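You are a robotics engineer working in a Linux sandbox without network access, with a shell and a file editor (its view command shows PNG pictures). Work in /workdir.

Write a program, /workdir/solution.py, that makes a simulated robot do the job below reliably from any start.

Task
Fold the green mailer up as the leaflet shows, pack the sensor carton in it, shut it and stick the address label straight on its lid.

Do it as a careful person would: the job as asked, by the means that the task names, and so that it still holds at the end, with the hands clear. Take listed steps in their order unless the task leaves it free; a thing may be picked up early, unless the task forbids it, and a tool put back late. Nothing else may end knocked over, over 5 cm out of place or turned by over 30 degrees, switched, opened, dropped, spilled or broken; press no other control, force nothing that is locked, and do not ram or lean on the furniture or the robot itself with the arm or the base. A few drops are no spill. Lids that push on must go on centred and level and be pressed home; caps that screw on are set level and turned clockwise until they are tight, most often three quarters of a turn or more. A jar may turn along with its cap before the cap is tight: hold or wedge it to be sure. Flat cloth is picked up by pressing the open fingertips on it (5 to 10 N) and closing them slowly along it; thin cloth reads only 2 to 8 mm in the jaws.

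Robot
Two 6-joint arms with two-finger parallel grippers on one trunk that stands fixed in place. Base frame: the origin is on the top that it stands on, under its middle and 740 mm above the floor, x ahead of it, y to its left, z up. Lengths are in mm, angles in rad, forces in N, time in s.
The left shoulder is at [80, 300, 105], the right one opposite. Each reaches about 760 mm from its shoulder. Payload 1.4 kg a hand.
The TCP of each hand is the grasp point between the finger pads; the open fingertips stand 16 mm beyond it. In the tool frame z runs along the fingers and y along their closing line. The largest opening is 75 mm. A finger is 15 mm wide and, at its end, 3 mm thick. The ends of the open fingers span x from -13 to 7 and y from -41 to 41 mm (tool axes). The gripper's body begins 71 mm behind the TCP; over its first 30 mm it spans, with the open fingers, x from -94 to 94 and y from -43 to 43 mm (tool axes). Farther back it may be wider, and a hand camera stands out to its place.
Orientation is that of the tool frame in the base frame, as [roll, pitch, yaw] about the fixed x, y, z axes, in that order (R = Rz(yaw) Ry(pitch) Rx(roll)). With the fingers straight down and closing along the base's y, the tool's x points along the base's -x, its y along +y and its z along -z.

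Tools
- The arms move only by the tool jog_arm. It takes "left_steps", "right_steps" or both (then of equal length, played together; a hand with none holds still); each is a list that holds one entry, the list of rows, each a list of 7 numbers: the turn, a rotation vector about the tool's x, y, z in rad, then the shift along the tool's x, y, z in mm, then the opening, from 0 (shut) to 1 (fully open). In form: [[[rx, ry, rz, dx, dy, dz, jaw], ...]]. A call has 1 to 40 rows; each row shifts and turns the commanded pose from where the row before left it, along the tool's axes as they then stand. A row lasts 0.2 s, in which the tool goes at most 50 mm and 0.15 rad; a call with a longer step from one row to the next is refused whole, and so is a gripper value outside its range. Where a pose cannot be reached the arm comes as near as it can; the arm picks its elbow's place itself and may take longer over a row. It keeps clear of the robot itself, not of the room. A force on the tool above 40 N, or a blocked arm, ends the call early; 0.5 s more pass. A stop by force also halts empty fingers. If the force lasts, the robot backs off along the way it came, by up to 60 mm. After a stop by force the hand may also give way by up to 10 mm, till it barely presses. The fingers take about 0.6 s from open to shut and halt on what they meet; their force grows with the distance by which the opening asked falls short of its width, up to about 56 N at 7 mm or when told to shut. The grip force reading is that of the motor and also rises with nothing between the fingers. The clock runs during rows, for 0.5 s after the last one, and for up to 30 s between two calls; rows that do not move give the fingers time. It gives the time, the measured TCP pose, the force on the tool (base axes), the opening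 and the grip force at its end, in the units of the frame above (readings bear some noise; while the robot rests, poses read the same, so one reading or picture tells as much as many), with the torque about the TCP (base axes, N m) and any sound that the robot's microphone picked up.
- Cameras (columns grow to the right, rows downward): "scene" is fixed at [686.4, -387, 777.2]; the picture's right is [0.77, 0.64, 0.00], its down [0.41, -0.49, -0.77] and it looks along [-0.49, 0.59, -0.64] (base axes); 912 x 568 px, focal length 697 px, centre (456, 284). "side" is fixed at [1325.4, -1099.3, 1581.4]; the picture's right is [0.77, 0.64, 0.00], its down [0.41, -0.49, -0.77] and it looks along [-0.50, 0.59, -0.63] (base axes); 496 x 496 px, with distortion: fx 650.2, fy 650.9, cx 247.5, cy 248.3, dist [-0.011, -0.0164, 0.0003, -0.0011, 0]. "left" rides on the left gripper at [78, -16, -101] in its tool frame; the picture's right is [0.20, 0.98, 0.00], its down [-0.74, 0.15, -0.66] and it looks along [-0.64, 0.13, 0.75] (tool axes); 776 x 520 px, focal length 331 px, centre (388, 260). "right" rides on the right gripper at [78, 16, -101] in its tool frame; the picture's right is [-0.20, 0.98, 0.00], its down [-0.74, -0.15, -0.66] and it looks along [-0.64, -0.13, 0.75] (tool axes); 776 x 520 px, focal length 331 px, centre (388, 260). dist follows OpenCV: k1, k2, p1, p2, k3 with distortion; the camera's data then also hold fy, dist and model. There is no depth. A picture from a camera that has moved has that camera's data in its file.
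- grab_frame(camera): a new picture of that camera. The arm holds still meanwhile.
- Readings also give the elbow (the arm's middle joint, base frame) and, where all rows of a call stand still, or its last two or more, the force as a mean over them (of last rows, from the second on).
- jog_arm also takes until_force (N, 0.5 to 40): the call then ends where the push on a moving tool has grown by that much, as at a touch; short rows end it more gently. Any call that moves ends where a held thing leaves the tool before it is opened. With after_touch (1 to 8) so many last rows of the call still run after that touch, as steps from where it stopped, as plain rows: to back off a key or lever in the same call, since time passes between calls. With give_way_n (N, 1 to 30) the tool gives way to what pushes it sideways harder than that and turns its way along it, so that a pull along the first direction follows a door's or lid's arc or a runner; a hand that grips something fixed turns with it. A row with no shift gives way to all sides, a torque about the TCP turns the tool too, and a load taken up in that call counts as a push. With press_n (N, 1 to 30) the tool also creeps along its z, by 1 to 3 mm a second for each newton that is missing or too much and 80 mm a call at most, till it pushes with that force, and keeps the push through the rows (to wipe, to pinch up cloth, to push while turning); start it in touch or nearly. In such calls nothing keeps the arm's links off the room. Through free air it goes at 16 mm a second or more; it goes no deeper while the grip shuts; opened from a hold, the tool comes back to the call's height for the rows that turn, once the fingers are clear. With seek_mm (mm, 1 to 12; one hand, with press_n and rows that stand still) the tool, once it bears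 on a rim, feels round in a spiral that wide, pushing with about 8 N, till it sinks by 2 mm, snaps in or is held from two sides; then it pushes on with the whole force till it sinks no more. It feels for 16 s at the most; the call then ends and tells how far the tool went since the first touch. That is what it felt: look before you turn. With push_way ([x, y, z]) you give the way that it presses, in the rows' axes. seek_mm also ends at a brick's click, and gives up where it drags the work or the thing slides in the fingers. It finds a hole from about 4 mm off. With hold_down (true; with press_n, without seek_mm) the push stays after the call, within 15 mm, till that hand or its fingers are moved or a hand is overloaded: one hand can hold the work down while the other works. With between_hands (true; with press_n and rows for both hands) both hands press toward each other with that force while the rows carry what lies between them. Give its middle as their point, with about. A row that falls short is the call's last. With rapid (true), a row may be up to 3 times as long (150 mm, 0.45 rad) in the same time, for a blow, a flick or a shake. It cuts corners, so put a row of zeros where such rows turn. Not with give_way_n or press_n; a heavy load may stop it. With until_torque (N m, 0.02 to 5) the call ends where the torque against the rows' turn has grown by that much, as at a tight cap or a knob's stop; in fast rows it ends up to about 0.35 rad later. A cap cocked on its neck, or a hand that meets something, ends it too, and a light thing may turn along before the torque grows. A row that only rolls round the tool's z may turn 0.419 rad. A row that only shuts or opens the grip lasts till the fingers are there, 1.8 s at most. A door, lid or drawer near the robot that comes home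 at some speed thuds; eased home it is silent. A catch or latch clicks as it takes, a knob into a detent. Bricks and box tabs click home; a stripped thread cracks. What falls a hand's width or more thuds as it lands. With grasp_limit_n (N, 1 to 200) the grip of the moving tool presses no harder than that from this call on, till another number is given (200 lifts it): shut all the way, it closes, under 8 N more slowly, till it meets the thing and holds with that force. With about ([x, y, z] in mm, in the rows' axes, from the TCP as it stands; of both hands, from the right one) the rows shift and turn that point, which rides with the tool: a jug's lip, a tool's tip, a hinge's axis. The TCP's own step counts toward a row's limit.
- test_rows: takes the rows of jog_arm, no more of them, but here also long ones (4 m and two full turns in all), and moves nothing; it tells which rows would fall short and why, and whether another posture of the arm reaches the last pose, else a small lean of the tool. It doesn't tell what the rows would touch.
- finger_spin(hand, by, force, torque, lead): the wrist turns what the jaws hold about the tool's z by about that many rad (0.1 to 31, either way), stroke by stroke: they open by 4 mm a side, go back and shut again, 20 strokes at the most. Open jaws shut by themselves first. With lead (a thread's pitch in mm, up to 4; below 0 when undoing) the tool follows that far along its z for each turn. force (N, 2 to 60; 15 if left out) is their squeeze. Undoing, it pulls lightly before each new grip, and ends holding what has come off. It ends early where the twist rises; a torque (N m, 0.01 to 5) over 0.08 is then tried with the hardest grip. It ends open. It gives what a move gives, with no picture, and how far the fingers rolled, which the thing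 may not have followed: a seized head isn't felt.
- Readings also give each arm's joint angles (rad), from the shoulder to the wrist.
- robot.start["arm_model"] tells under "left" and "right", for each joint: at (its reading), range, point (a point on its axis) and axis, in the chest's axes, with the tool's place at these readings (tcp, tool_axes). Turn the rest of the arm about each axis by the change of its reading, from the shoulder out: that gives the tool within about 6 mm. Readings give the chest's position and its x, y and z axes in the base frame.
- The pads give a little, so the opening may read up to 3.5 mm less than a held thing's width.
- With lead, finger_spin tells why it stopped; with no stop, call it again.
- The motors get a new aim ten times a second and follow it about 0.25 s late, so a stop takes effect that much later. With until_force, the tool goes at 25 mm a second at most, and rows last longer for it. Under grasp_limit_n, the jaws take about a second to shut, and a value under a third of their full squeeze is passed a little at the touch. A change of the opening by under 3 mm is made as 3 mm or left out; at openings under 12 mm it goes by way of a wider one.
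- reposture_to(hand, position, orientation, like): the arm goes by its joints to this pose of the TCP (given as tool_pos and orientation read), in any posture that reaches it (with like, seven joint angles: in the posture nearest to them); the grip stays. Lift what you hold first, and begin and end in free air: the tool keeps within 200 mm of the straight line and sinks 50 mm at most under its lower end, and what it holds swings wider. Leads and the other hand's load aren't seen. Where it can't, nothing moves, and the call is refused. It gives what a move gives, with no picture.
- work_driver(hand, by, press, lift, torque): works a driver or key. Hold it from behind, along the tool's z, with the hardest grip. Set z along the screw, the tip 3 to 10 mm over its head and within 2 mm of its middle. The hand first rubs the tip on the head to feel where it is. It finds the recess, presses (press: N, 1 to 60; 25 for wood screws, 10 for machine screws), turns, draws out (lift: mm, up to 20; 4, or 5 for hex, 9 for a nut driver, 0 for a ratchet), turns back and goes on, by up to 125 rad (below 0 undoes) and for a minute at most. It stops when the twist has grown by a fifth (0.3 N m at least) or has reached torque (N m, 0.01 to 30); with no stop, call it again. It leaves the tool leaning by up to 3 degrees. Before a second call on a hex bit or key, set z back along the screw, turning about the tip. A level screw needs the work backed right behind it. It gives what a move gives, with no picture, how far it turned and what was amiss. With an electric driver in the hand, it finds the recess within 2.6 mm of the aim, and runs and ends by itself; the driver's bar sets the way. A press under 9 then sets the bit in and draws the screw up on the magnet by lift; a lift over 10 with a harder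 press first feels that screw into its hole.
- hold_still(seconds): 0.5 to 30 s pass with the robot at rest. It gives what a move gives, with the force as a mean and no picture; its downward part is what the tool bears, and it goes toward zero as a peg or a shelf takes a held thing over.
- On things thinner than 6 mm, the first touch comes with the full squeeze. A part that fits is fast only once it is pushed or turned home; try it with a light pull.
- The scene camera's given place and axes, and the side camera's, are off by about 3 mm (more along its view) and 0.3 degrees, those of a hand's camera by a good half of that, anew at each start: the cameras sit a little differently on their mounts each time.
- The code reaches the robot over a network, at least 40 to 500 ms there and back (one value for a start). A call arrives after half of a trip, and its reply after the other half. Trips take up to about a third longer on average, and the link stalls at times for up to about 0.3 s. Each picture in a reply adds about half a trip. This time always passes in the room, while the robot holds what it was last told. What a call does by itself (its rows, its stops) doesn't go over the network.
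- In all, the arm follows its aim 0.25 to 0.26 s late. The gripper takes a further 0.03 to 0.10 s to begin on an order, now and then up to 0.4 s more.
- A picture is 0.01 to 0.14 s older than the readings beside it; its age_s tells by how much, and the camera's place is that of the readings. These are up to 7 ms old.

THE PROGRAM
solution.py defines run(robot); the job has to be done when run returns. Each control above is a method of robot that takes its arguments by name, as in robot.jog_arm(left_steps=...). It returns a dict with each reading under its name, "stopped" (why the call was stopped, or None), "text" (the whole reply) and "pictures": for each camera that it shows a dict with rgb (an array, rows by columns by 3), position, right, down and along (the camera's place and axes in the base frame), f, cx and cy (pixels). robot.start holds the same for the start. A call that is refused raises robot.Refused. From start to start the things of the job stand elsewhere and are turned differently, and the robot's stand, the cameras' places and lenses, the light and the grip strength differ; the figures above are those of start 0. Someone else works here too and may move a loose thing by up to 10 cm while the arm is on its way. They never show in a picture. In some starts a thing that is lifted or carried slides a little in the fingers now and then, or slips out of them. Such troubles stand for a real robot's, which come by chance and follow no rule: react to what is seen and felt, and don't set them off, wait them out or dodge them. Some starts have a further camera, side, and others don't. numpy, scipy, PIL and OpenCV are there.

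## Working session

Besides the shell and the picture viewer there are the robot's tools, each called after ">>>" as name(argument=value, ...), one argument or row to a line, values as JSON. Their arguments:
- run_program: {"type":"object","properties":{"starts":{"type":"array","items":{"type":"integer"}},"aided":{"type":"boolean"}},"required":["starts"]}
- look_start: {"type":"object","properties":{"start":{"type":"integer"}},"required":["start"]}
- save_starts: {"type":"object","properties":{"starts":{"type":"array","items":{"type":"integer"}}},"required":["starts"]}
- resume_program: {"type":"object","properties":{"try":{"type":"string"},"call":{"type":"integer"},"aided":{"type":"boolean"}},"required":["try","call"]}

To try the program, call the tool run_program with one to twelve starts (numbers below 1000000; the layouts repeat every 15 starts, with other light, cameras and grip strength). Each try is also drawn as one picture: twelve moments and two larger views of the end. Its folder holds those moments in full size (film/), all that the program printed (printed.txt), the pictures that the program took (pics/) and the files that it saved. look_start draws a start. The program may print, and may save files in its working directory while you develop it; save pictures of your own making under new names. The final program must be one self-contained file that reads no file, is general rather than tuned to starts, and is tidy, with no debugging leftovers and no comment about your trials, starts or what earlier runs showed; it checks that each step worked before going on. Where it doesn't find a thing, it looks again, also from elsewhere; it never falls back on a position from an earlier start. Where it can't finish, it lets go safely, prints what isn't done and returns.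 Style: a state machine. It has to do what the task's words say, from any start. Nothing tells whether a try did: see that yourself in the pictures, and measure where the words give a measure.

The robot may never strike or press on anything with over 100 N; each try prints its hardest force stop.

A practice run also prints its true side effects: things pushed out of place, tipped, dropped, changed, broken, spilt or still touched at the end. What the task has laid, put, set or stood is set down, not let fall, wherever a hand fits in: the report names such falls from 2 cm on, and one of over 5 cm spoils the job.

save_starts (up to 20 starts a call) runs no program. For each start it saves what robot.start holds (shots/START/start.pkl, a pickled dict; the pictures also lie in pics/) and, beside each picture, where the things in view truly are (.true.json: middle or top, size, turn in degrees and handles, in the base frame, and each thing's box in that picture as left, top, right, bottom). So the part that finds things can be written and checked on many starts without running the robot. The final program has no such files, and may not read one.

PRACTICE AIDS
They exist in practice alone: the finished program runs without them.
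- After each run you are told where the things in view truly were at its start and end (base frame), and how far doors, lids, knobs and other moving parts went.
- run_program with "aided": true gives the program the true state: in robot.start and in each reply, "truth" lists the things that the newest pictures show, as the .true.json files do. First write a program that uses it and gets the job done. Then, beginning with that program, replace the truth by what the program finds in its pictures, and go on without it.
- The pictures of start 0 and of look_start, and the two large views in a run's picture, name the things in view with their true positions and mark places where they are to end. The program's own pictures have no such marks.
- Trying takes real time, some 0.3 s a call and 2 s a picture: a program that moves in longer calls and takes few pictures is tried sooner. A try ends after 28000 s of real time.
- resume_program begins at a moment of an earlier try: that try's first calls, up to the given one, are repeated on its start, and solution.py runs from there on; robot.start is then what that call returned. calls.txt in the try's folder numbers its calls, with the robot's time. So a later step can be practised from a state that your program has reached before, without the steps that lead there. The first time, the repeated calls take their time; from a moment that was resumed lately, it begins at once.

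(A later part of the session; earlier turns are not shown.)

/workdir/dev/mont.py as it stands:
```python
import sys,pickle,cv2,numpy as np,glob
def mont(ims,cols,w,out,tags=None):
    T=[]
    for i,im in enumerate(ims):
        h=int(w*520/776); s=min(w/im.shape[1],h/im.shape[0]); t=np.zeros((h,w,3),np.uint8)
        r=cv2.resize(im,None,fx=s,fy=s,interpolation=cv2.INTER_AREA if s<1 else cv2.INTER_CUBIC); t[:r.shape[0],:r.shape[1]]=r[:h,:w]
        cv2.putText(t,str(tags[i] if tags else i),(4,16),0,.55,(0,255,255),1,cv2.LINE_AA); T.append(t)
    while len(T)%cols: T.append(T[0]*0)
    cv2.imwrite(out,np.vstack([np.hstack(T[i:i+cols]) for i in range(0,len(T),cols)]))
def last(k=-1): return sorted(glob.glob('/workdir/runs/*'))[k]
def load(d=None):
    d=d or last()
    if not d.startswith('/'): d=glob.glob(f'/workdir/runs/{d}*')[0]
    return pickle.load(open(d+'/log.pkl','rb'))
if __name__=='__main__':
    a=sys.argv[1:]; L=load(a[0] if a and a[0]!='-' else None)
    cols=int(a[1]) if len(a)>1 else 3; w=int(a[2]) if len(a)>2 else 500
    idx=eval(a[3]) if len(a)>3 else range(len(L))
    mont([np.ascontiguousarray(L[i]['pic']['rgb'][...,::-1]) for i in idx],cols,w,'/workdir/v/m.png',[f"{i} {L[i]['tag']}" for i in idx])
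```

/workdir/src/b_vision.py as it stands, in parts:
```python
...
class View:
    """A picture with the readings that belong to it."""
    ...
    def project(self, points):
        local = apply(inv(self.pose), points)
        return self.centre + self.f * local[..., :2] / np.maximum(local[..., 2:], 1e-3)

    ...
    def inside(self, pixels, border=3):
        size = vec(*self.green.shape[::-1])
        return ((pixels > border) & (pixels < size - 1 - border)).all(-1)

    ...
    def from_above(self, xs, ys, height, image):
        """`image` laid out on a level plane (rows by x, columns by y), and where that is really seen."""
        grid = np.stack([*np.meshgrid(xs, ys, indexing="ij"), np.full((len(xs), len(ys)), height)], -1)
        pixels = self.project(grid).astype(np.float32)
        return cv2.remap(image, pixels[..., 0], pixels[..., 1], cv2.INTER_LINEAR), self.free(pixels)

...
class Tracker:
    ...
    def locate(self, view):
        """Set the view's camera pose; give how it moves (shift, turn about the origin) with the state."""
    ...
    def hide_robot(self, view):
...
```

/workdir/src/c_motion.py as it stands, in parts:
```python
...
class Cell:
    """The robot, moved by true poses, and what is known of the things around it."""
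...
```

>>> run_program(
  starts=[8,1],
  aided=true,
)

```text
start 8: the program crashed; ended at 164 s after 77 calls; force stops 0; side effects: none; picture: runs/022_start8/film.png
truly, at the start (base frame, mm): green mailer middle [192.0, 220.0, 2.0], turned 81.0 degrees; sensor carton middle [122.0, -114.0, 16.0], turned 89.0 degrees; green mailer inside top [188.0, 221.0, 3.0], turned 81.0 degrees; address label middle [130.0, 556.0, 75.0], turned 89.0 degrees; green mailer right front ear middle [292.0, 316.0, 2.0], turned to -0.0 degrees (shut 90.0, open 0.0); green mailer front wall middle [276.0, 207.0, 2.0], turned to 0.0 degrees (shut 90.0, open 0.0); green mailer right outer wall middle [210.0, 337.0, 2.0], turned to -0.0 degrees (shut 90.0, open 0.0); green mailer right wall top middle [214.0, 369.0, 2.0], turned to 0.0 degrees (shut 90.0, open 0.0); green mailer right inner wall middle [219.0, 400.0, 2.0], turned to 0.0 degrees (shut 90.0, open 0.0); green mailer left front ear middle [258.0, 99.0, 2.0], turned to -0.0 degrees (shut 90.0, open 0.0); green mailer right back ear middle [125.0, 342.0, 2.0], turned to 0.0 degrees (shut 90.0, open 0.0); green mailer left outer wall middle [174.0, 104.0, 2.0], turned to -0.0 degrees (shut 90.0, open 0.0); green mailer back wall middle [107.0, 233.0, 2.0], turned to -0.0 degrees (shut 90.0, open 0.0); green mailer left wall top middle [169.0, 72.0, 2.0], turned to 0.0 degrees (shut 90.0, open 0.0); green mailer left inner wall middle [164.0, 41.0, 2.0], turned to 0.0 degrees (shut 90.0, open 0.0); green mailer left back ear middle [92.0, 125.0, 2.0], turned to 0.0 degrees (shut 90.0, open 0.0)
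truly, at the end (base frame, mm): green mailer middle [321.0, 70.0, 2.0], turned -89.0 degrees; sensor carton middle [122.0, -114.0, 16.0], turned 89.0 degrees; green mailer inside top [325.0, 70.0, 3.0], turned -89.0 degrees; address label middle [130.0, 556.0, 75.0], turned 89.0 degrees; green mailer front wall middle [244.0, 69.0, 22.0], turned to 46.1 degrees (shut 90.0, open 0.0); green mailer left front ear middle [244.0, 179.0, 22.0], turned to 0.0 degrees (shut 90.0, open 0.0); green mailer right front ear middle [246.0, -41.0, 22.0], turned to -0.0 degrees (shut 90.0, open 0.0); green mailer left outer wall middle [319.0, 187.0, 2.0], turned to 0.0 degrees (shut 90.0, open 0.0); green mailer right outer wall middle [322.0, -48.0, 2.0], turned to 0.0 degrees (shut 90.0, open 0.0); green mailer left wall top middle [319.0, 220.0, 2.0], turned to -0.1 degrees (shut 90.0, open 0.0); green mailer back wall middle [406.0, 71.0, 2.0], turned to 0.0 degrees (shut 90.0, open 0.0); green mailer right wall top middle [322.0, -80.0, 2.0], turned to -0.1 degrees (shut 90.0, open 0.0); green mailer left inner wall middle [319.0, 251.0, 2.0], turned to -0.0 degrees (shut 90.0, open 0.0); green mailer left back ear middle [404.0, 180.0, 2.0], turned to 0.3 degrees (shut 90.0, open 0.0); green mailer right back ear middle [406.0, -39.0, 2.0], turned to 0.3 degrees (shut 90.0, open 0.0); green mailer right inner wall middle [323.0, -112.0, 2.0], turned to -0.0 degrees (shut 90.0, open 0.0)
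truly, parts that move: green mailer right front ear turns from 90 (shut) to 0 (open) degrees: -0 at the start, -0 to -0 on the way, -0 at the end; green mailer front wall turns from 90 (shut) to 0 (open) degrees: 0 at the start, 0 to 83.1 on the way, 46.1 at the end; green mailer right outer wall turns from 90 (shut) to 0 (open) degrees: -0 at the start, -0 to 0.3 on the way, 0 at the end; green mailer right wall top turns from 90 (shut) to 0 (open) degrees: 0 at the start, -0.1 to 0 on the way, -0.1 at the end; green mailer right inner wall turns from 90 (shut) to 0 (open) degrees: 0 at the start, 0 to 0 on the way, -0 at the end; green mailer left front ear turns from 90 (shut) to 0 (open) degrees: -0 at the start, -0 to -0 on the way, 0 at the end; green mailer right back ear turns from 90 (shut) to 0 (open) degrees: 0 at the start, 0 to 0.3 on the way, 0.3 at the end; green mailer left outer wall turns from 90 (shut) to 0 (open) degrees: -0 at the start, -0 to 0.8 on the way, 0 at the end
 227.  -9.] 0 c56
   look 18 sl [293 302] err [-0.1  1.6  0.2]
  lifted FR=37 | [168. 231.  -9.] 0 c61
CHECKPOINT lift 61
   look 20 l [94 97] err [-0.1  1.5  0.2]
  drag ((92.5, 0), -10, 1) (np.float64(83.70089585430473), 13) of 13 l [91.3  0.8 49.9] F[ 0. -1.  2.] gap 40.0/0 FR=37 | [168. 231.  -9.] 0 c63
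  around l [88.   1.1 15.8] F[-0. -1. -0.] gap 40.0/0 FR=37 | [168. 231.  -9.] 0 c64
  gripped l [62.2  1.  35.4] F[1. 0. 2.] gap 3.6/8 FR=80 | [168. 231.  -9.] 1 c65
  dragged l [  99.  -146.7   38.8] F[-0.  1.  0.] gap 3.6/8 FR=81 | [ 306.   74. -179.] 1 c66
   look 21 sl [386 404] err [ 0.6  0.9 -0.1]
  after drag FR=46 | [ 318.   74. -179.] 0 c69
   look 23 l [105 129] err [ 1.1  1.1 -0.1]
  drag ((92.5, 0), -10, 1) (np.float64(44.834750136715805), 1) of 1 l [108.6   0.8  49.2] F[-0.  0. -0.] gap 14.4/0 FR=46 | [ 318.   74. -179.] 0 c71
  around l [83.4  0.2 29.5] F[-1.  0.  1.] gap 14.4/0 FR=46 | [ 318.   74. -179.] 0 c72
  gripped l [82.3  0.3 25.5] F[1. 0. 1.] gap 2.4/54 FR=43 | [ 318.   74. -179.] 0 c73
  dragged l [70.   5.8 40. ] F[ 1. -0.  1.] gap 2.4/54 FR=83 | [ 310.   68. -179.] 2 c74
   look 24 sl [396 409] err [ 0.9  1.2 -0.4]
  after drag FR=46 | [ 321.   70. -179.] 0 c77
Traceback (most recent call last):
  File "solution.py", line 3, in run
    def run(robot): exp.run(robot)
                    ~~~~~~~^^^^^^^
  File "/workdir/dev/exp.py", line 5, in run
    try: go(c,p)
         ~~^^^^^
  File "/workdir/dev/exp.py", line 18, in go
    c.drag(WORK_PLACE); c.trace('after drag')
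    ~~~~~~^^^^^^^^^^^^
  File "/workdir/src/d_fold.py", line 199, in drag
    hand, (grip, steep, end) = self.approach("drag the mailer", steps_of, options)
                               ~~~~~~~~~~~~~^^^^^^^^^^^^^^^^^^^^^^^^^^^^^^^^^^^^^^
  File "/workdir/src/d_fold.py", line 65, in approach
    self.travel(hand, first.pose, first.gap)
    ~~~~~~~~~~~^^^^^^^^^^^^^^^^^^^^^^^^^^^^^
  File "/workdir/src/c_motion.py", line 236, in travel
    way = [start] + obstacles.route(start, goal, max(gap, self.gap(hand)))
                    ~~~~~~~~~~~~~~~^^^^^^^^^^^^^^^^^^^^^^^^^^^^^^^^^^^^^^^
  File "/workdir/src/c_motion.py", line 114, in route
    raise Failed("found no free way for the %s arm" % self.hand)
c_motion.Failed: found no free way for the left arm

start 1: the program crashed; ended at 143 s after 61 calls; force stops 1, the hardest at 40 N; side effects: none; picture: runs/022_start1/film.png
truly, at the start (base frame, mm): green mailer middle [199.0, 242.0, 2.0], turned 103.0 degrees; sensor carton middle [136.0, -116.0, 16.0], turned 91.0 degrees; green mailer inside top [195.0, 241.0, 3.0], turned 103.0 degrees; address label middle [124.0, 554.0, 75.0], turned 91.0 degrees; green mailer front wall middle [282.0, 262.0, 2.0], turned to 0.0 degrees (shut 90.0, open 0.0); green mailer right front ear middle [256.0, 368.0, 2.0], turned to -0.0 degrees (shut 90.0, open 0.0); green mailer left front ear middle [307.0, 154.0, 2.0], turned to -0.0 degrees (shut 90.0, open 0.0); green mailer right outer wall middle [172.0, 356.0, 2.0], turned to -0.0 degrees (shut 90.0, open 0.0); green mailer left outer wall middle [226.0, 127.0, 2.0], turned to -0.0 degrees (shut 90.0, open 0.0); green mailer right wall top middle [164.0, 388.0, 2.0], turned to 0.0 degrees (shut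 90.0, open 0.0); green mailer left wall top middle [234.0, 96.0, 2.0], turned to 0.0 degrees (shut 90.0, open 0.0); green mailer right inner wall middle [157.0, 418.0, 2.0], turned to 0.0 degrees (shut 90.0, open 0.0); green mailer left inner wall middle [241.0, 65.0, 2.0], turned to 0.0 degrees (shut 90.0, open 0.0); green mailer back wall middle [116.0, 222.0, 2.0], turned to -0.0 degrees (shut 90.0, open 0.0); green mailer right back ear middle [92.0, 329.0, 2.0], turned to 0.0 degrees (shut 90.0, open 0.0); green mailer left back ear middle [143.0, 115.0, 2.0], turned to 0.0 degrees (shut 90.0, open 0.0)
truly, at the end (base frame, mm): green mailer middle [176.0, 245.0, 2.0], turned 104.0 degrees; sensor carton middle [136.0, -116.0, 16.0], turned 91.0 degrees; green mailer inside top [172.0, 244.0, 3.0], turned 104.0 degrees; address label middle [124.0, 554.0, 75.0], turned 91.0 degrees; green mailer front wall middle [258.0, 266.0, 4.0], turned to 5.9 degrees (shut 90.0, open 0.0); green mailer left front ear middle [284.0, 159.0, 4.0], turned to 0.0 degrees (shut 90.0, open 0.0); green mailer left outer wall middle [204.0, 131.0, 2.0], turned to 0.3 degrees (shut 90.0, open 0.0); green mailer left wall top middle [212.0, 100.0, 2.0], turned to 0.0 degrees (shut 90.0, open 0.0); green mailer left inner wall middle [220.0, 69.0, 2.0], turned to -0.0 degrees (shut 90.0, open 0.0); green mailer right front ear middle [230.0, 372.0, 4.0], turned to -0.0 degrees (shut 90.0, open 0.0); green mailer back wall middle [92.0, 224.0, 2.0], turned to 0.0 degrees (shut 90.0, open 0.0); green mailer left back ear middle [121.0, 118.0, 2.0], turned to 0.4 degrees (shut 90.0, open 0.0); green mailer right outer wall middle [147.0, 359.0, 2.0], turned to 0.2 degrees (shut 90.0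, open 0.0); green mailer right wall top middle [139.0, 390.0, 2.0], turned to -0.1 degrees (shut 90.0, open 0.0); green mailer right back ear middle [67.0, 331.0, 2.0], turned to 0.2 degrees (shut 90.0, open 0.0); green mailer right inner wall middle [131.0, 421.0, 2.0], turned to -0.0 degrees (shut 90.0, open 0.0)
truly, parts that move: green mailer front wall turns from 90 (shut) to 0 (open) degrees: 0 at the start, 0 to 5.9 on the way, 5.9 at the end; green mailer right front ear turns from 90 (shut) to 0 (open) degrees: -0 at the start, -0 to -0 on the way, -0 at the end; green mailer left front ear turns from 90 (shut) to 0 (open) degrees: -0 at the start, -0 to -0 on the way, 0 at the end; green mailer right outer wall turns from 90 (shut) to 0 (open) degrees: -0 at the start, -0 to 0.4 on the way, 0.2 at the end; green mailer left outer wall turns from 90 (shut) to 0 (open) degrees: -0 at the start, -0 to 0.8 on the way, 0.3 at the end; green mailer right wall top turns from 90 (shut) to 0 (open) degrees: 0 at the start, -0.1 to 0 on the way, -0.1 at the end; green mailer left wall top turns from 90 (shut) to 0 (open) degrees: 0 at the start, 0 to 0 on the way, 0 at the end; green mailer right inner wall turns from 90 (shut) to 0 (open) degrees: 0 at the start, -0.1 to 0 on the way, -0 at the end
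ap 61.1/7 FR=2 | [196. 244.  14.] 0 c33
  swung l [ 70.1 -56.9   7.8] F[ 1.  0. 10.] gap 24.8/0 FR=2 | [198. 243.  14.] 0 c34
   look 12 sl [265 281] err [-4.   0.2 -0.6]
  lifted FR=2 | [177. 244.  14.] 0 c39
   look 14 l [94 94] err [-3.8  0.4 -0.5]
  pressed (55, 32, -1) l [ 84.9 -58.1   0.4] F[ 1. -0. 19.] gap 75.0/0 FR=2 | [177. 244.  14.] 0 c43
  pinched l [ 82.4 -57.5   0.5] F[ 1. -0. 18.] gap 66.3/11 FR=2 | [178. 244.  14.] 0 c44
  swung l [ 66.5 -56.9   9.8] F[-1. -1. 14.] gap 31.0/0 FR=3 | [179. 244.  14.] 0 c45
   look 15 sl [273 296] err [-3.4  0.7  0.1]
  lifted FR=3 | [176. 245.  14.] 0 c50
   look 17 l [96 97] err [-3.4  0.8  0.1]
  pressed (55, 32, -1) l [ 85.8 -57.6   0.4] F[ 1. -0. 19.] gap 75.0/0 FR=3 | [176. 245.  14.] 0 c54
  pinched l [ 81.6 -57.9   0.4] F[-0. -0. 20.] gap 65.7/12 FR=3 | [177. 246.  14.] 0 c55
  TEXT 56 stopped in row 10 (left hand): the force on the tool passed its limit at 40 N (the readings are from after the stop); the commanded pose is now the measured one ['stops so far: 1, the hardest at 40 N']
  swung l [ 79.8 -56.9  13.3] F[-1. -1.  1.] gap 60.8/0 FR=6 | [176. 245.  14.] 0 c56
  TEXT 57 None ['stops so far: 1, the hardest at 40 N']
  TEXT 58 None ['stops so far: 1, the hardest at 40 N']
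  TEXT 59 None ['stops so far: 1, the hardest at 40 N']
   look 18 sl [266 279] err [-4.3 -0.2 -0.1]
  lifted FR=6 | [176. 245.  14.] 0 c61
CHECKPOINT lift 61
Traceback (most recent call last):
  File "solution.py", line 3, in run
    def run(robot): exp.run(robot)
                    ~~~~~~~^^^^^^^
  File "/workdir/dev/exp.py", line 5, in run
    try: go(c,p)
         ~~^^^^^
  File "/workdir/dev/exp.py", line 18, in go
    c.drag(WORK_PLACE); c.trace('after drag')
    ~~~~~~^^^^^^^^^^^^
  File "/workdir/src/d_fold.py", line 199, in drag
    hand, (grip, steep, end) = self.approach("drag the mailer", steps_of, options)
                               ~~~~~~~~~~~~~^^^^^^^^^^^^^^^^^^^^^^^^^^^^^^^^^^^^^^
  File "/workdir/src/d_fold.py", line 62, in approach
    hand, details = self.choose(what, steps_of, options)
                    ~~~~~~~~~~~^^^^^^^^^^^^^^^^^^^^^^^^^
  File "/workdir/src/c_motion.py", line 180, in choose
    raise Failed("found no room to " + what)
c_motion.Failed: found no room to drag the mailer
```

```bash
cd /workdir; head -32 runs/022_start8/printed.txt | cut -c1-170; echo; head -16 runs/022_start1/printed.txt | cut -c1-170; cd dev; python3 mont.py 022_start1 3 520 "[8,10,12,13,14,16]"
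```

```text
CHECKPOINT cal 17
   look 8 l [95 96] err [-0.4  1.7  0.3]
  pressed (55, 32, -1) l [ 83.1 -57.    0.7] F[-2. -1. 19.] gap 74.0/0  | [192. 220.  -9.] 0 c21
  pinched l [ 81.  -57.5   0.8] F[ 2. -1. 19.] gap 67.2/14  | [193. 220.  -9.] 0 c22
  swung l [ 67.9 -54.9  11.7] F[-0. -0. 16.] gap 46.0/0 FR=8 | [192. 220.  -9.] 0 c23
   look 9 sl [308 317] err [-0.2  2.1 -0. ]
  lifted FR=8 | [189. 223.  -8.] 0 c28
   look 11 l [95 95] err [ 0.3  1.9 -0. ]
  pressed (55, 31, -1) l [ 82.6 -57.    0.8] F[ 0.  0. 16.] gap 74.8/0 FR=8 | [189. 223.  -8.] 0 c32
  pinched l [ 81.4 -57.1   1.1] F[ 0.  0. 15.] gap 66.4/7 FR=9 | [190. 223.  -8.] 0 c33
  swung l [ 76.9 -57.   15. ] F[ 5. -1.  8.] gap 54.0/10 FR=40 | [188. 223.  -8.] 0 c34
   look 12 sl [308 316] err [ 0.1  1.7 -0.2]
  lifted FR=18 | [185. 225.  -8.] 0 c39
   look 14 l [107 110] err [ 0.4  1.6 -0.1]
  pressed (55, 31, -1) l [ 80.2 -55.4   0.9] F[-3.  0. 16.] gap 74.8/0 FR=18 | [185. 225.  -8.] 0 c43
  pinched l [ 78.6 -56.3   1.3] F[ 1.  0. 14.] gap 66.0/7 FR=19 | [187. 225.  -8.] 0 c44
  swung l [ 73.7 -56.8  14.8] F[ 4. -0. 11.] gap 52.0/9 FR=51 | [183. 225.  -9.] 0 c45
   look 15 sl [310 319] err [-0.5  1.8 -0.3]
  lifted FR=25 | [179. 227.  -8.] 0 c50
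   look 17 l [113 114] err [-0.4  1.8 -0.3]
  pressed (55, 38, -1) l [ 78.  -55.7   1.1] F[-0. -0. 16.] gap 74.8/0 FR=25 | [179. 227.  -8.] 0 c54
  pinched l [ 74.9 -56.3   1.3] F[ 0. -1. 16.] gap 66.8/9 FR=26 | [180. 227.  -8.] 0 c55
  swung l [ 66.9 -57.1  17.1] F[ 5. -1. 10.] gap 47.6/6 FR=66 | [174. 227.  -9.] 0 c56
   look 18 sl [293 302] err [-0.1  1.6  0.2]
  lifted FR=37 | [168. 231.  -9.] 0 c61
CHECKPOINT lift 61
   look 20 l [94 97] err [-0.1  1.5  0.2]
  drag ((92.5, 0), -10, 1) (np.float64(83.70089585430473), 13) of 13 l [91.3  0.8 49.9] F[ 0. -1.  2.] gap 40.0/0 FR=37 | [168. 231.  -9.] 0 c63
  around l [88.   1.1 15.8] F[-0. -1. -0.] gap 40.0/0 FR=37 | [168. 231.  -9.] 0 c64
  gripped l [62.2  1.  35.4] F[1. 0. 2.] gap 3.6/8 FR=80 | [168. 231.  -9.] 1 c65
  dragged l [  99.  -146.7   38.8] F[-0.  1.  0.] gap 3.6/8 FR=81 | [ 306.   74. -179.] 1 c66
   look 21 sl [386 404] err [ 0.6  0.9 -0.1]

CHECKPOINT cal 17
   look 8 l [95 96] err [-3.8 -0.4  0.2]
  pressed (55, 32, -1) l [ 83.9 -56.7  -0.5] F[ 1. -0. 18.] gap 75.0/0  | [199. 242.  13.] 0 c21
  pinched l [ 81.  -57.2  -0.2] F[ 1. -1. 19.] gap 67.9/10  | [200. 242.  13.] 0 c22
  swung l [ 65.8 -57.2   8.9] F[ 0. -2. 15.] gap 31.6/0  | [201. 242.  14.] 0 c23
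   look 9 sl [273 286] err [-4.5 -0.2 -0.2]
  lifted FR=2 | [197. 244.  14.] 0 c28
   look 11 l [93 94] err [-4.2  0.1 -0.2]
  pressed (55, 32, -1) l [ 87.5 -57.8  -0.2] F[-1.  0. 19.] gap 75.0/0 FR=2 | [197. 244.  14.] 0 c32
  pinched l [ 84.1 -57.6   0.5] F[ 2. -1. 17.] gap 61.1/7 FR=2 | [196. 244.  14.] 0 c33
  swung l [ 70.1 -56.9   7.8] F[ 1.  0. 10.] gap 24.8/0 FR=2 | [198. 243.  14.] 0 c34
   look 12 sl [265 281] err [-4.   0.2 -0.6]
  lifted FR=2 | [177. 244.  14.] 0 c39
   look 14 l [94 94] err [-3.8  0.4 -0.5]
  pressed (55, 32, -1) l [ 84.9 -58.1   0.4] F[ 1. -0. 19.] gap 75.0/0 FR=2 | [177. 244.  14.] 0 c43
  pinched l [ 82.4 -57.5   0.5] F[ 1. -0. 18.] gap 66.3/11 FR=2 | [178. 244.  14.] 0 c44
```

View /workdir/v/m.png

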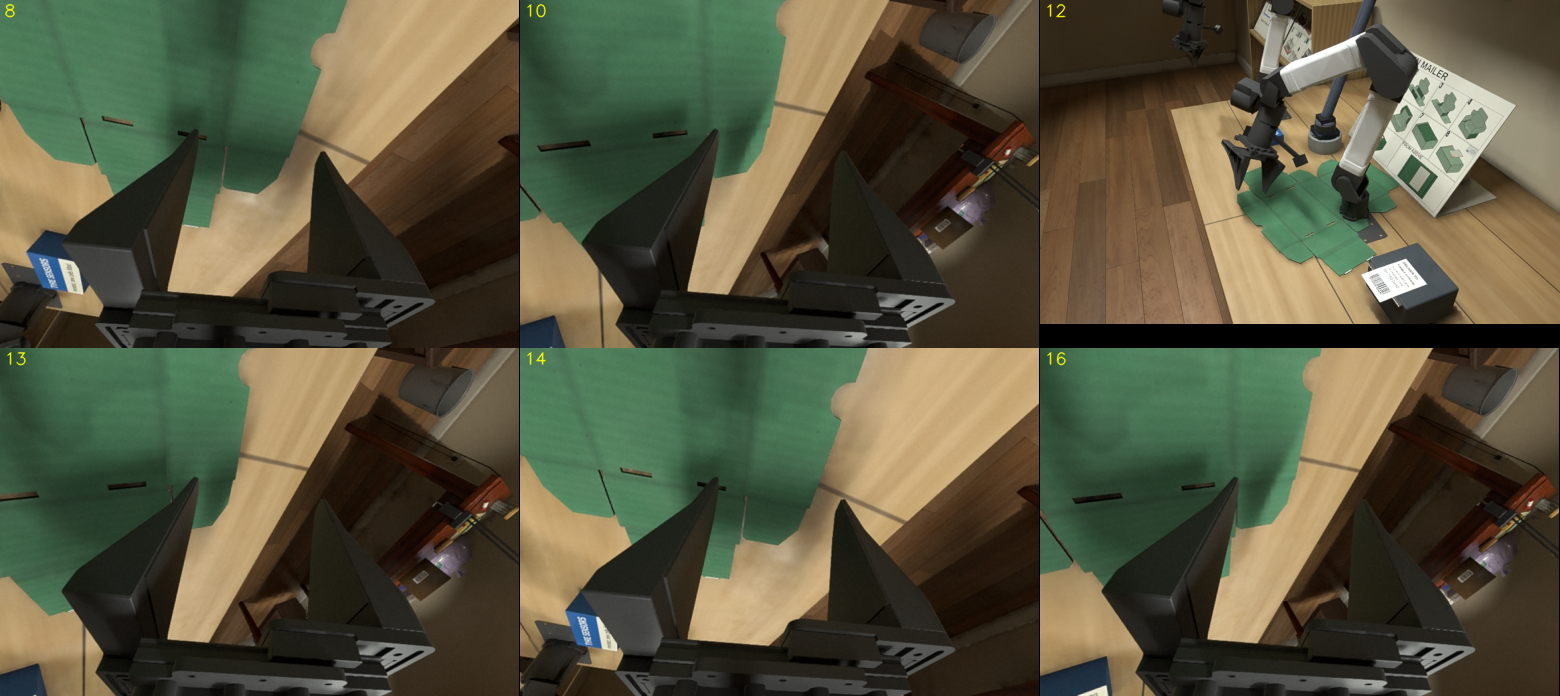

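```bash
cd /workdir/dev; ls ../shots | tr '\n' ' '; cat > t10.py <<'E'
from h import *
import mont
ims=[]
for n in sorted(map(int,os.listdir('/workdir/shots')))[:15]:
    st=pickle.load(open(f'/workdir/shots/{n}/start.pkl','rb')); c=Cell(type('R',(),{'start':st}))
    v=View('scene',st['pictures']['scene'],st); c.tracker.locate(v); c.tracker.hide_robot(v)
    xs,ys=np.arange(250,560,2.),np.arange(-500,700,4.)
    im,seen=v.from_above(xs,ys,0,v.smooth); g,_=v.from_above(xs,ys,0,v.green)
    L=np.log(im+15); L[~seen|(g>.04)]=np.nan
    import warnings; warnings.simplefilter('ignore')
    d=np.nanmedian(L[:-4]-L[4:],1); s=np.linalg.norm(d,axis=1)
    prof=np.nanmedian(L,1); step=np.array([np.linalg.norm(np.nanmedian(prof[max(0,i-10):i+1],0)-np.nanmedian(prof[i+4:i+15],0)) for i in range(len(s))])
    sc=np.nan_to_num(np.minimum(s,step)); i=sc.argmax(); print(n,xs[i+2],sc[i].round(2).item(),np.round(np.sort(sc[np.abs(np.arange(len(sc))-i)>6])[-1],2).item())
    im=im.astype(np.uint8)[...,::-1].copy(); im=cv2.resize(im,None,fx=2,fy=1); cv2.line(im,(0,i+2),(600,i+2),(0,0,255),1); ims.append(im)
cv2.imwrite('/workdir/v/m.png',np.vstack([np.hstack(ims[i:i+3]) for i in range(0,15,3)]))
E
python3 t10.py | tr '\n' ';'
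```

```text
0 1 10 11 12 13 14 2 3 4 5 6 7 8 9 0 402.0 1.350000023841858 0.17000000178813934;1 392.0 0.5799999833106995 0.30000001192092896;2 344.0 0.4300000071525574 0.18000000715255737;3 402.0 1.4900000095367432 0.20999999344348907;4 402.0 0.23999999463558197 0.1599999964237213;5 408.0 1.1100000143051147 0.8199999928474426;6 402.0 1.6299999952316284 0.1599999964237213;7 404.0 1.090000033378601 0.2199999988079071;8 398.0 1.600000023841858 0.3199999928474426;9 406.0 1.590000033378601 0.6200000047683716;10 402.0 1.3899999856948853 0.18000000715255737;11 354.0 0.9800000190734863 0.2199999988079071;12 404.0 1.600000023841858 0.38999998569488525;13 400.0 0.9700000286102295 0.25999999046325684;14 400.0 1.399999976158142 0.23999999463558197;
```

View /workdir/v/m.png

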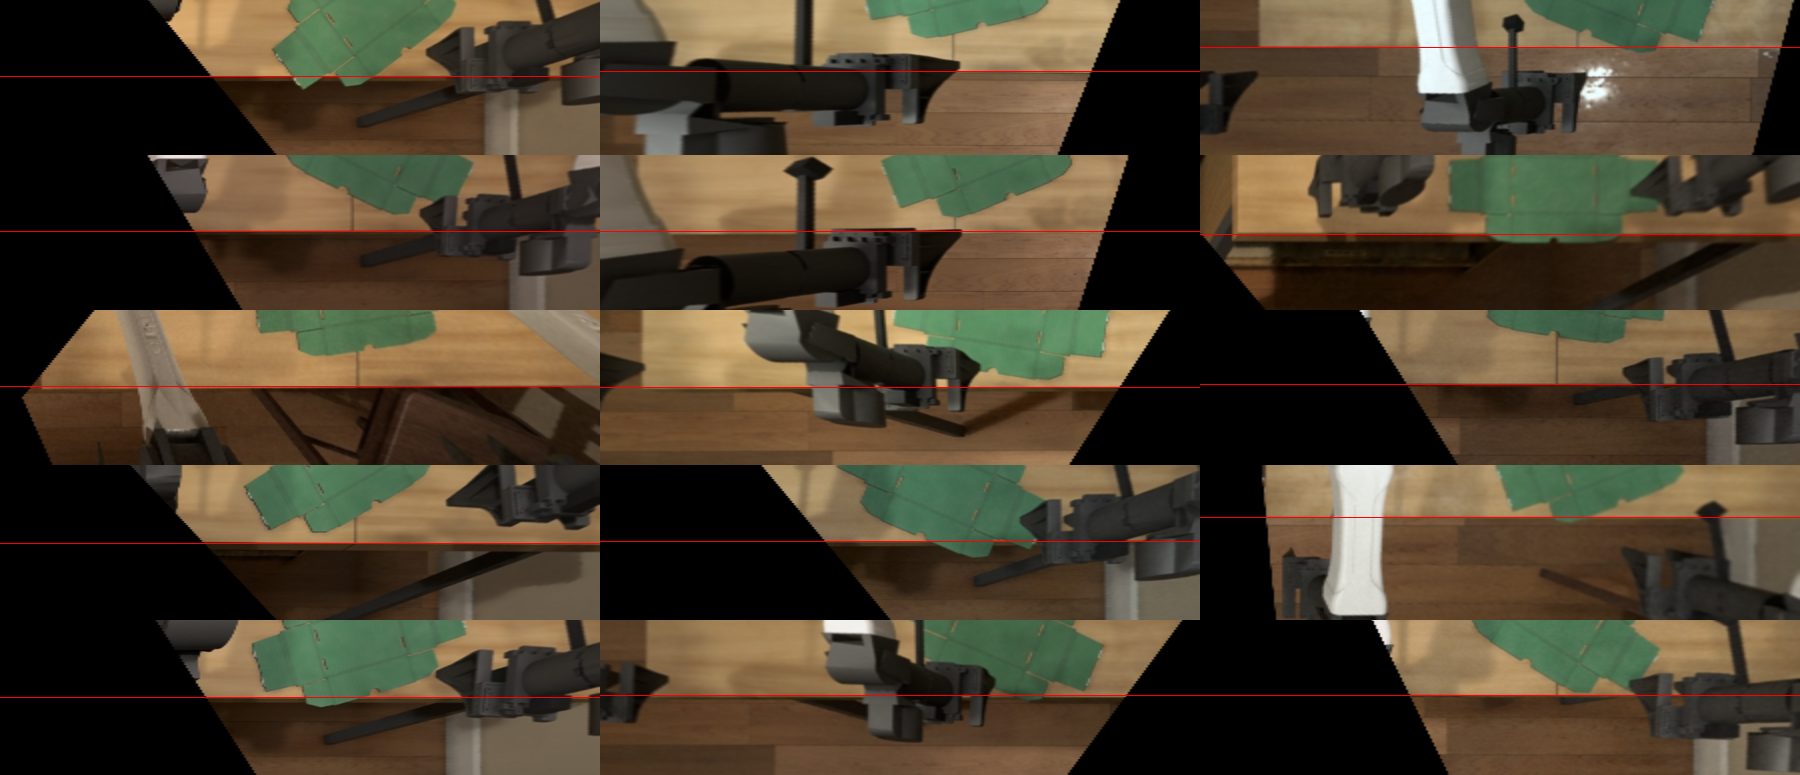

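```bash
cd /workdir/dev; cat > t11.py <<'E'
from h import *
import mont
ims=[]
for n in (2,11):
    st=pickle.load(open(f'/workdir/shots/{n}/start.pkl','rb')); c=Cell(type('R',(),{'start':st}))
    print(n,list(st['pictures']),st['pictures']['scene']['position'],st['left_tool_pos'],st['arm_model']['left']['point'][0],st['chest position'])
    for cam in ('scene','left','right'):
        v=View(cam,st['pictures'][cam],st); c.tracker.locate(v); im=v.rgb[...,::-1].copy()
        for x,col in ((350,(0,0,255)),(400,(255,0,0))):
            P=v.project(np.array([(x,y,0) for y in range(-600,700,10)],float))
            for q in P[v.inside(P)]: cv2.circle(im,tuple(q.astype(int)),1,col,-1)
        ims.append(im)
mont.mont(ims,3,560,'/workdir/v/m.png')
for n in range(15):
    T=json.load(open(glob.glob(f'/workdir/shots/{n}/pics/*scene*.true.json')[0])); T=T['things'] if isinstance(T,dict) else T
    d={t['name']:t for t in T}; print(n,*[(d[k]['centre'][:2],d[k]['yaw']) for k in ('green mailer','sensor carton','address label') if k in d])
E
python3 t11.py
```

```text
2 ['scene', 'right', 'left', 'side'] [ 305.8  974.4 1260.1] [394.5, 296.6, 120.5] [60.0, 300.0, -40.9] [-0.0, -0.0, 105.0]
11 ['scene', 'right', 'left', 'side'] [ 244.5 -452.2  922.8] [397.0, 296.5, 116.6] [60.0, 300.0, -40.9] [0.1, 0.0, 105.0]
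0 ([261.0, 243.0], 127.0) ([125.0, -120.0], 89.0) ([138.0, 550.0], 89.0)
1 ([199.0, 242.0], 103.0) ([136.0, -116.0], 91.0) ([124.0, 554.0], 91.0)
2 ([215.0, 319.0], 69.0) ([91.0, -84.0], 90.0) ([87.0, 586.0], 90.0)
3 ([219.0, 241.0], 64.0) ([130.0, -105.0], 91.0) ([112.0, 565.0], 91.0)
4 ([223.0, 279.0], 112.0) ([127.0, -106.0], 90.0) ([119.0, 564.0], 90.0)
5 ([305.0, 215.0], 90.0) ([142.0, -128.0], 90.0) ([141.0, 542.0], 90.0)
6 ([209.0, 215.0], 98.0) ([138.0, -123.0], 91.0) ([119.0, 547.0], 91.0)
7 ([259.0, 301.0], 81.0) ([145.0, -125.0], 91.0) ([127.0, 544.0], 91.0)
8 ([192.0, 220.0], 81.0) ([122.0, -114.0], 89.0) ([130.0, 556.0], 89.0)
9 ([227.0, 192.0], 120.0) ([126.0, -121.0], 89.0) ([138.0, 549.0], 89.0)
10 ([287.0, 187.0], 66.0) ([126.0, -119.0], 89.0) ([140.0, 551.0], 89.0)
11 ([216.0, 303.0], 111.0) ([114.0, -47.0], 79.0) ([84.0, 590.0], 89.0)
12 ([282.0, 221.0], 106.0) ([138.0, -110.0], 90.0) ([129.0, 560.0], 90.0)
13 ([262.0, 288.0], 68.0) ([134.0, -110.0], 90.0) ([129.0, 560.0], 90.0)
14 ([241.0, 208.0], 58.0) ([125.0, -127.0], 89.0) ([131.0, 543.0], 89.0)
```

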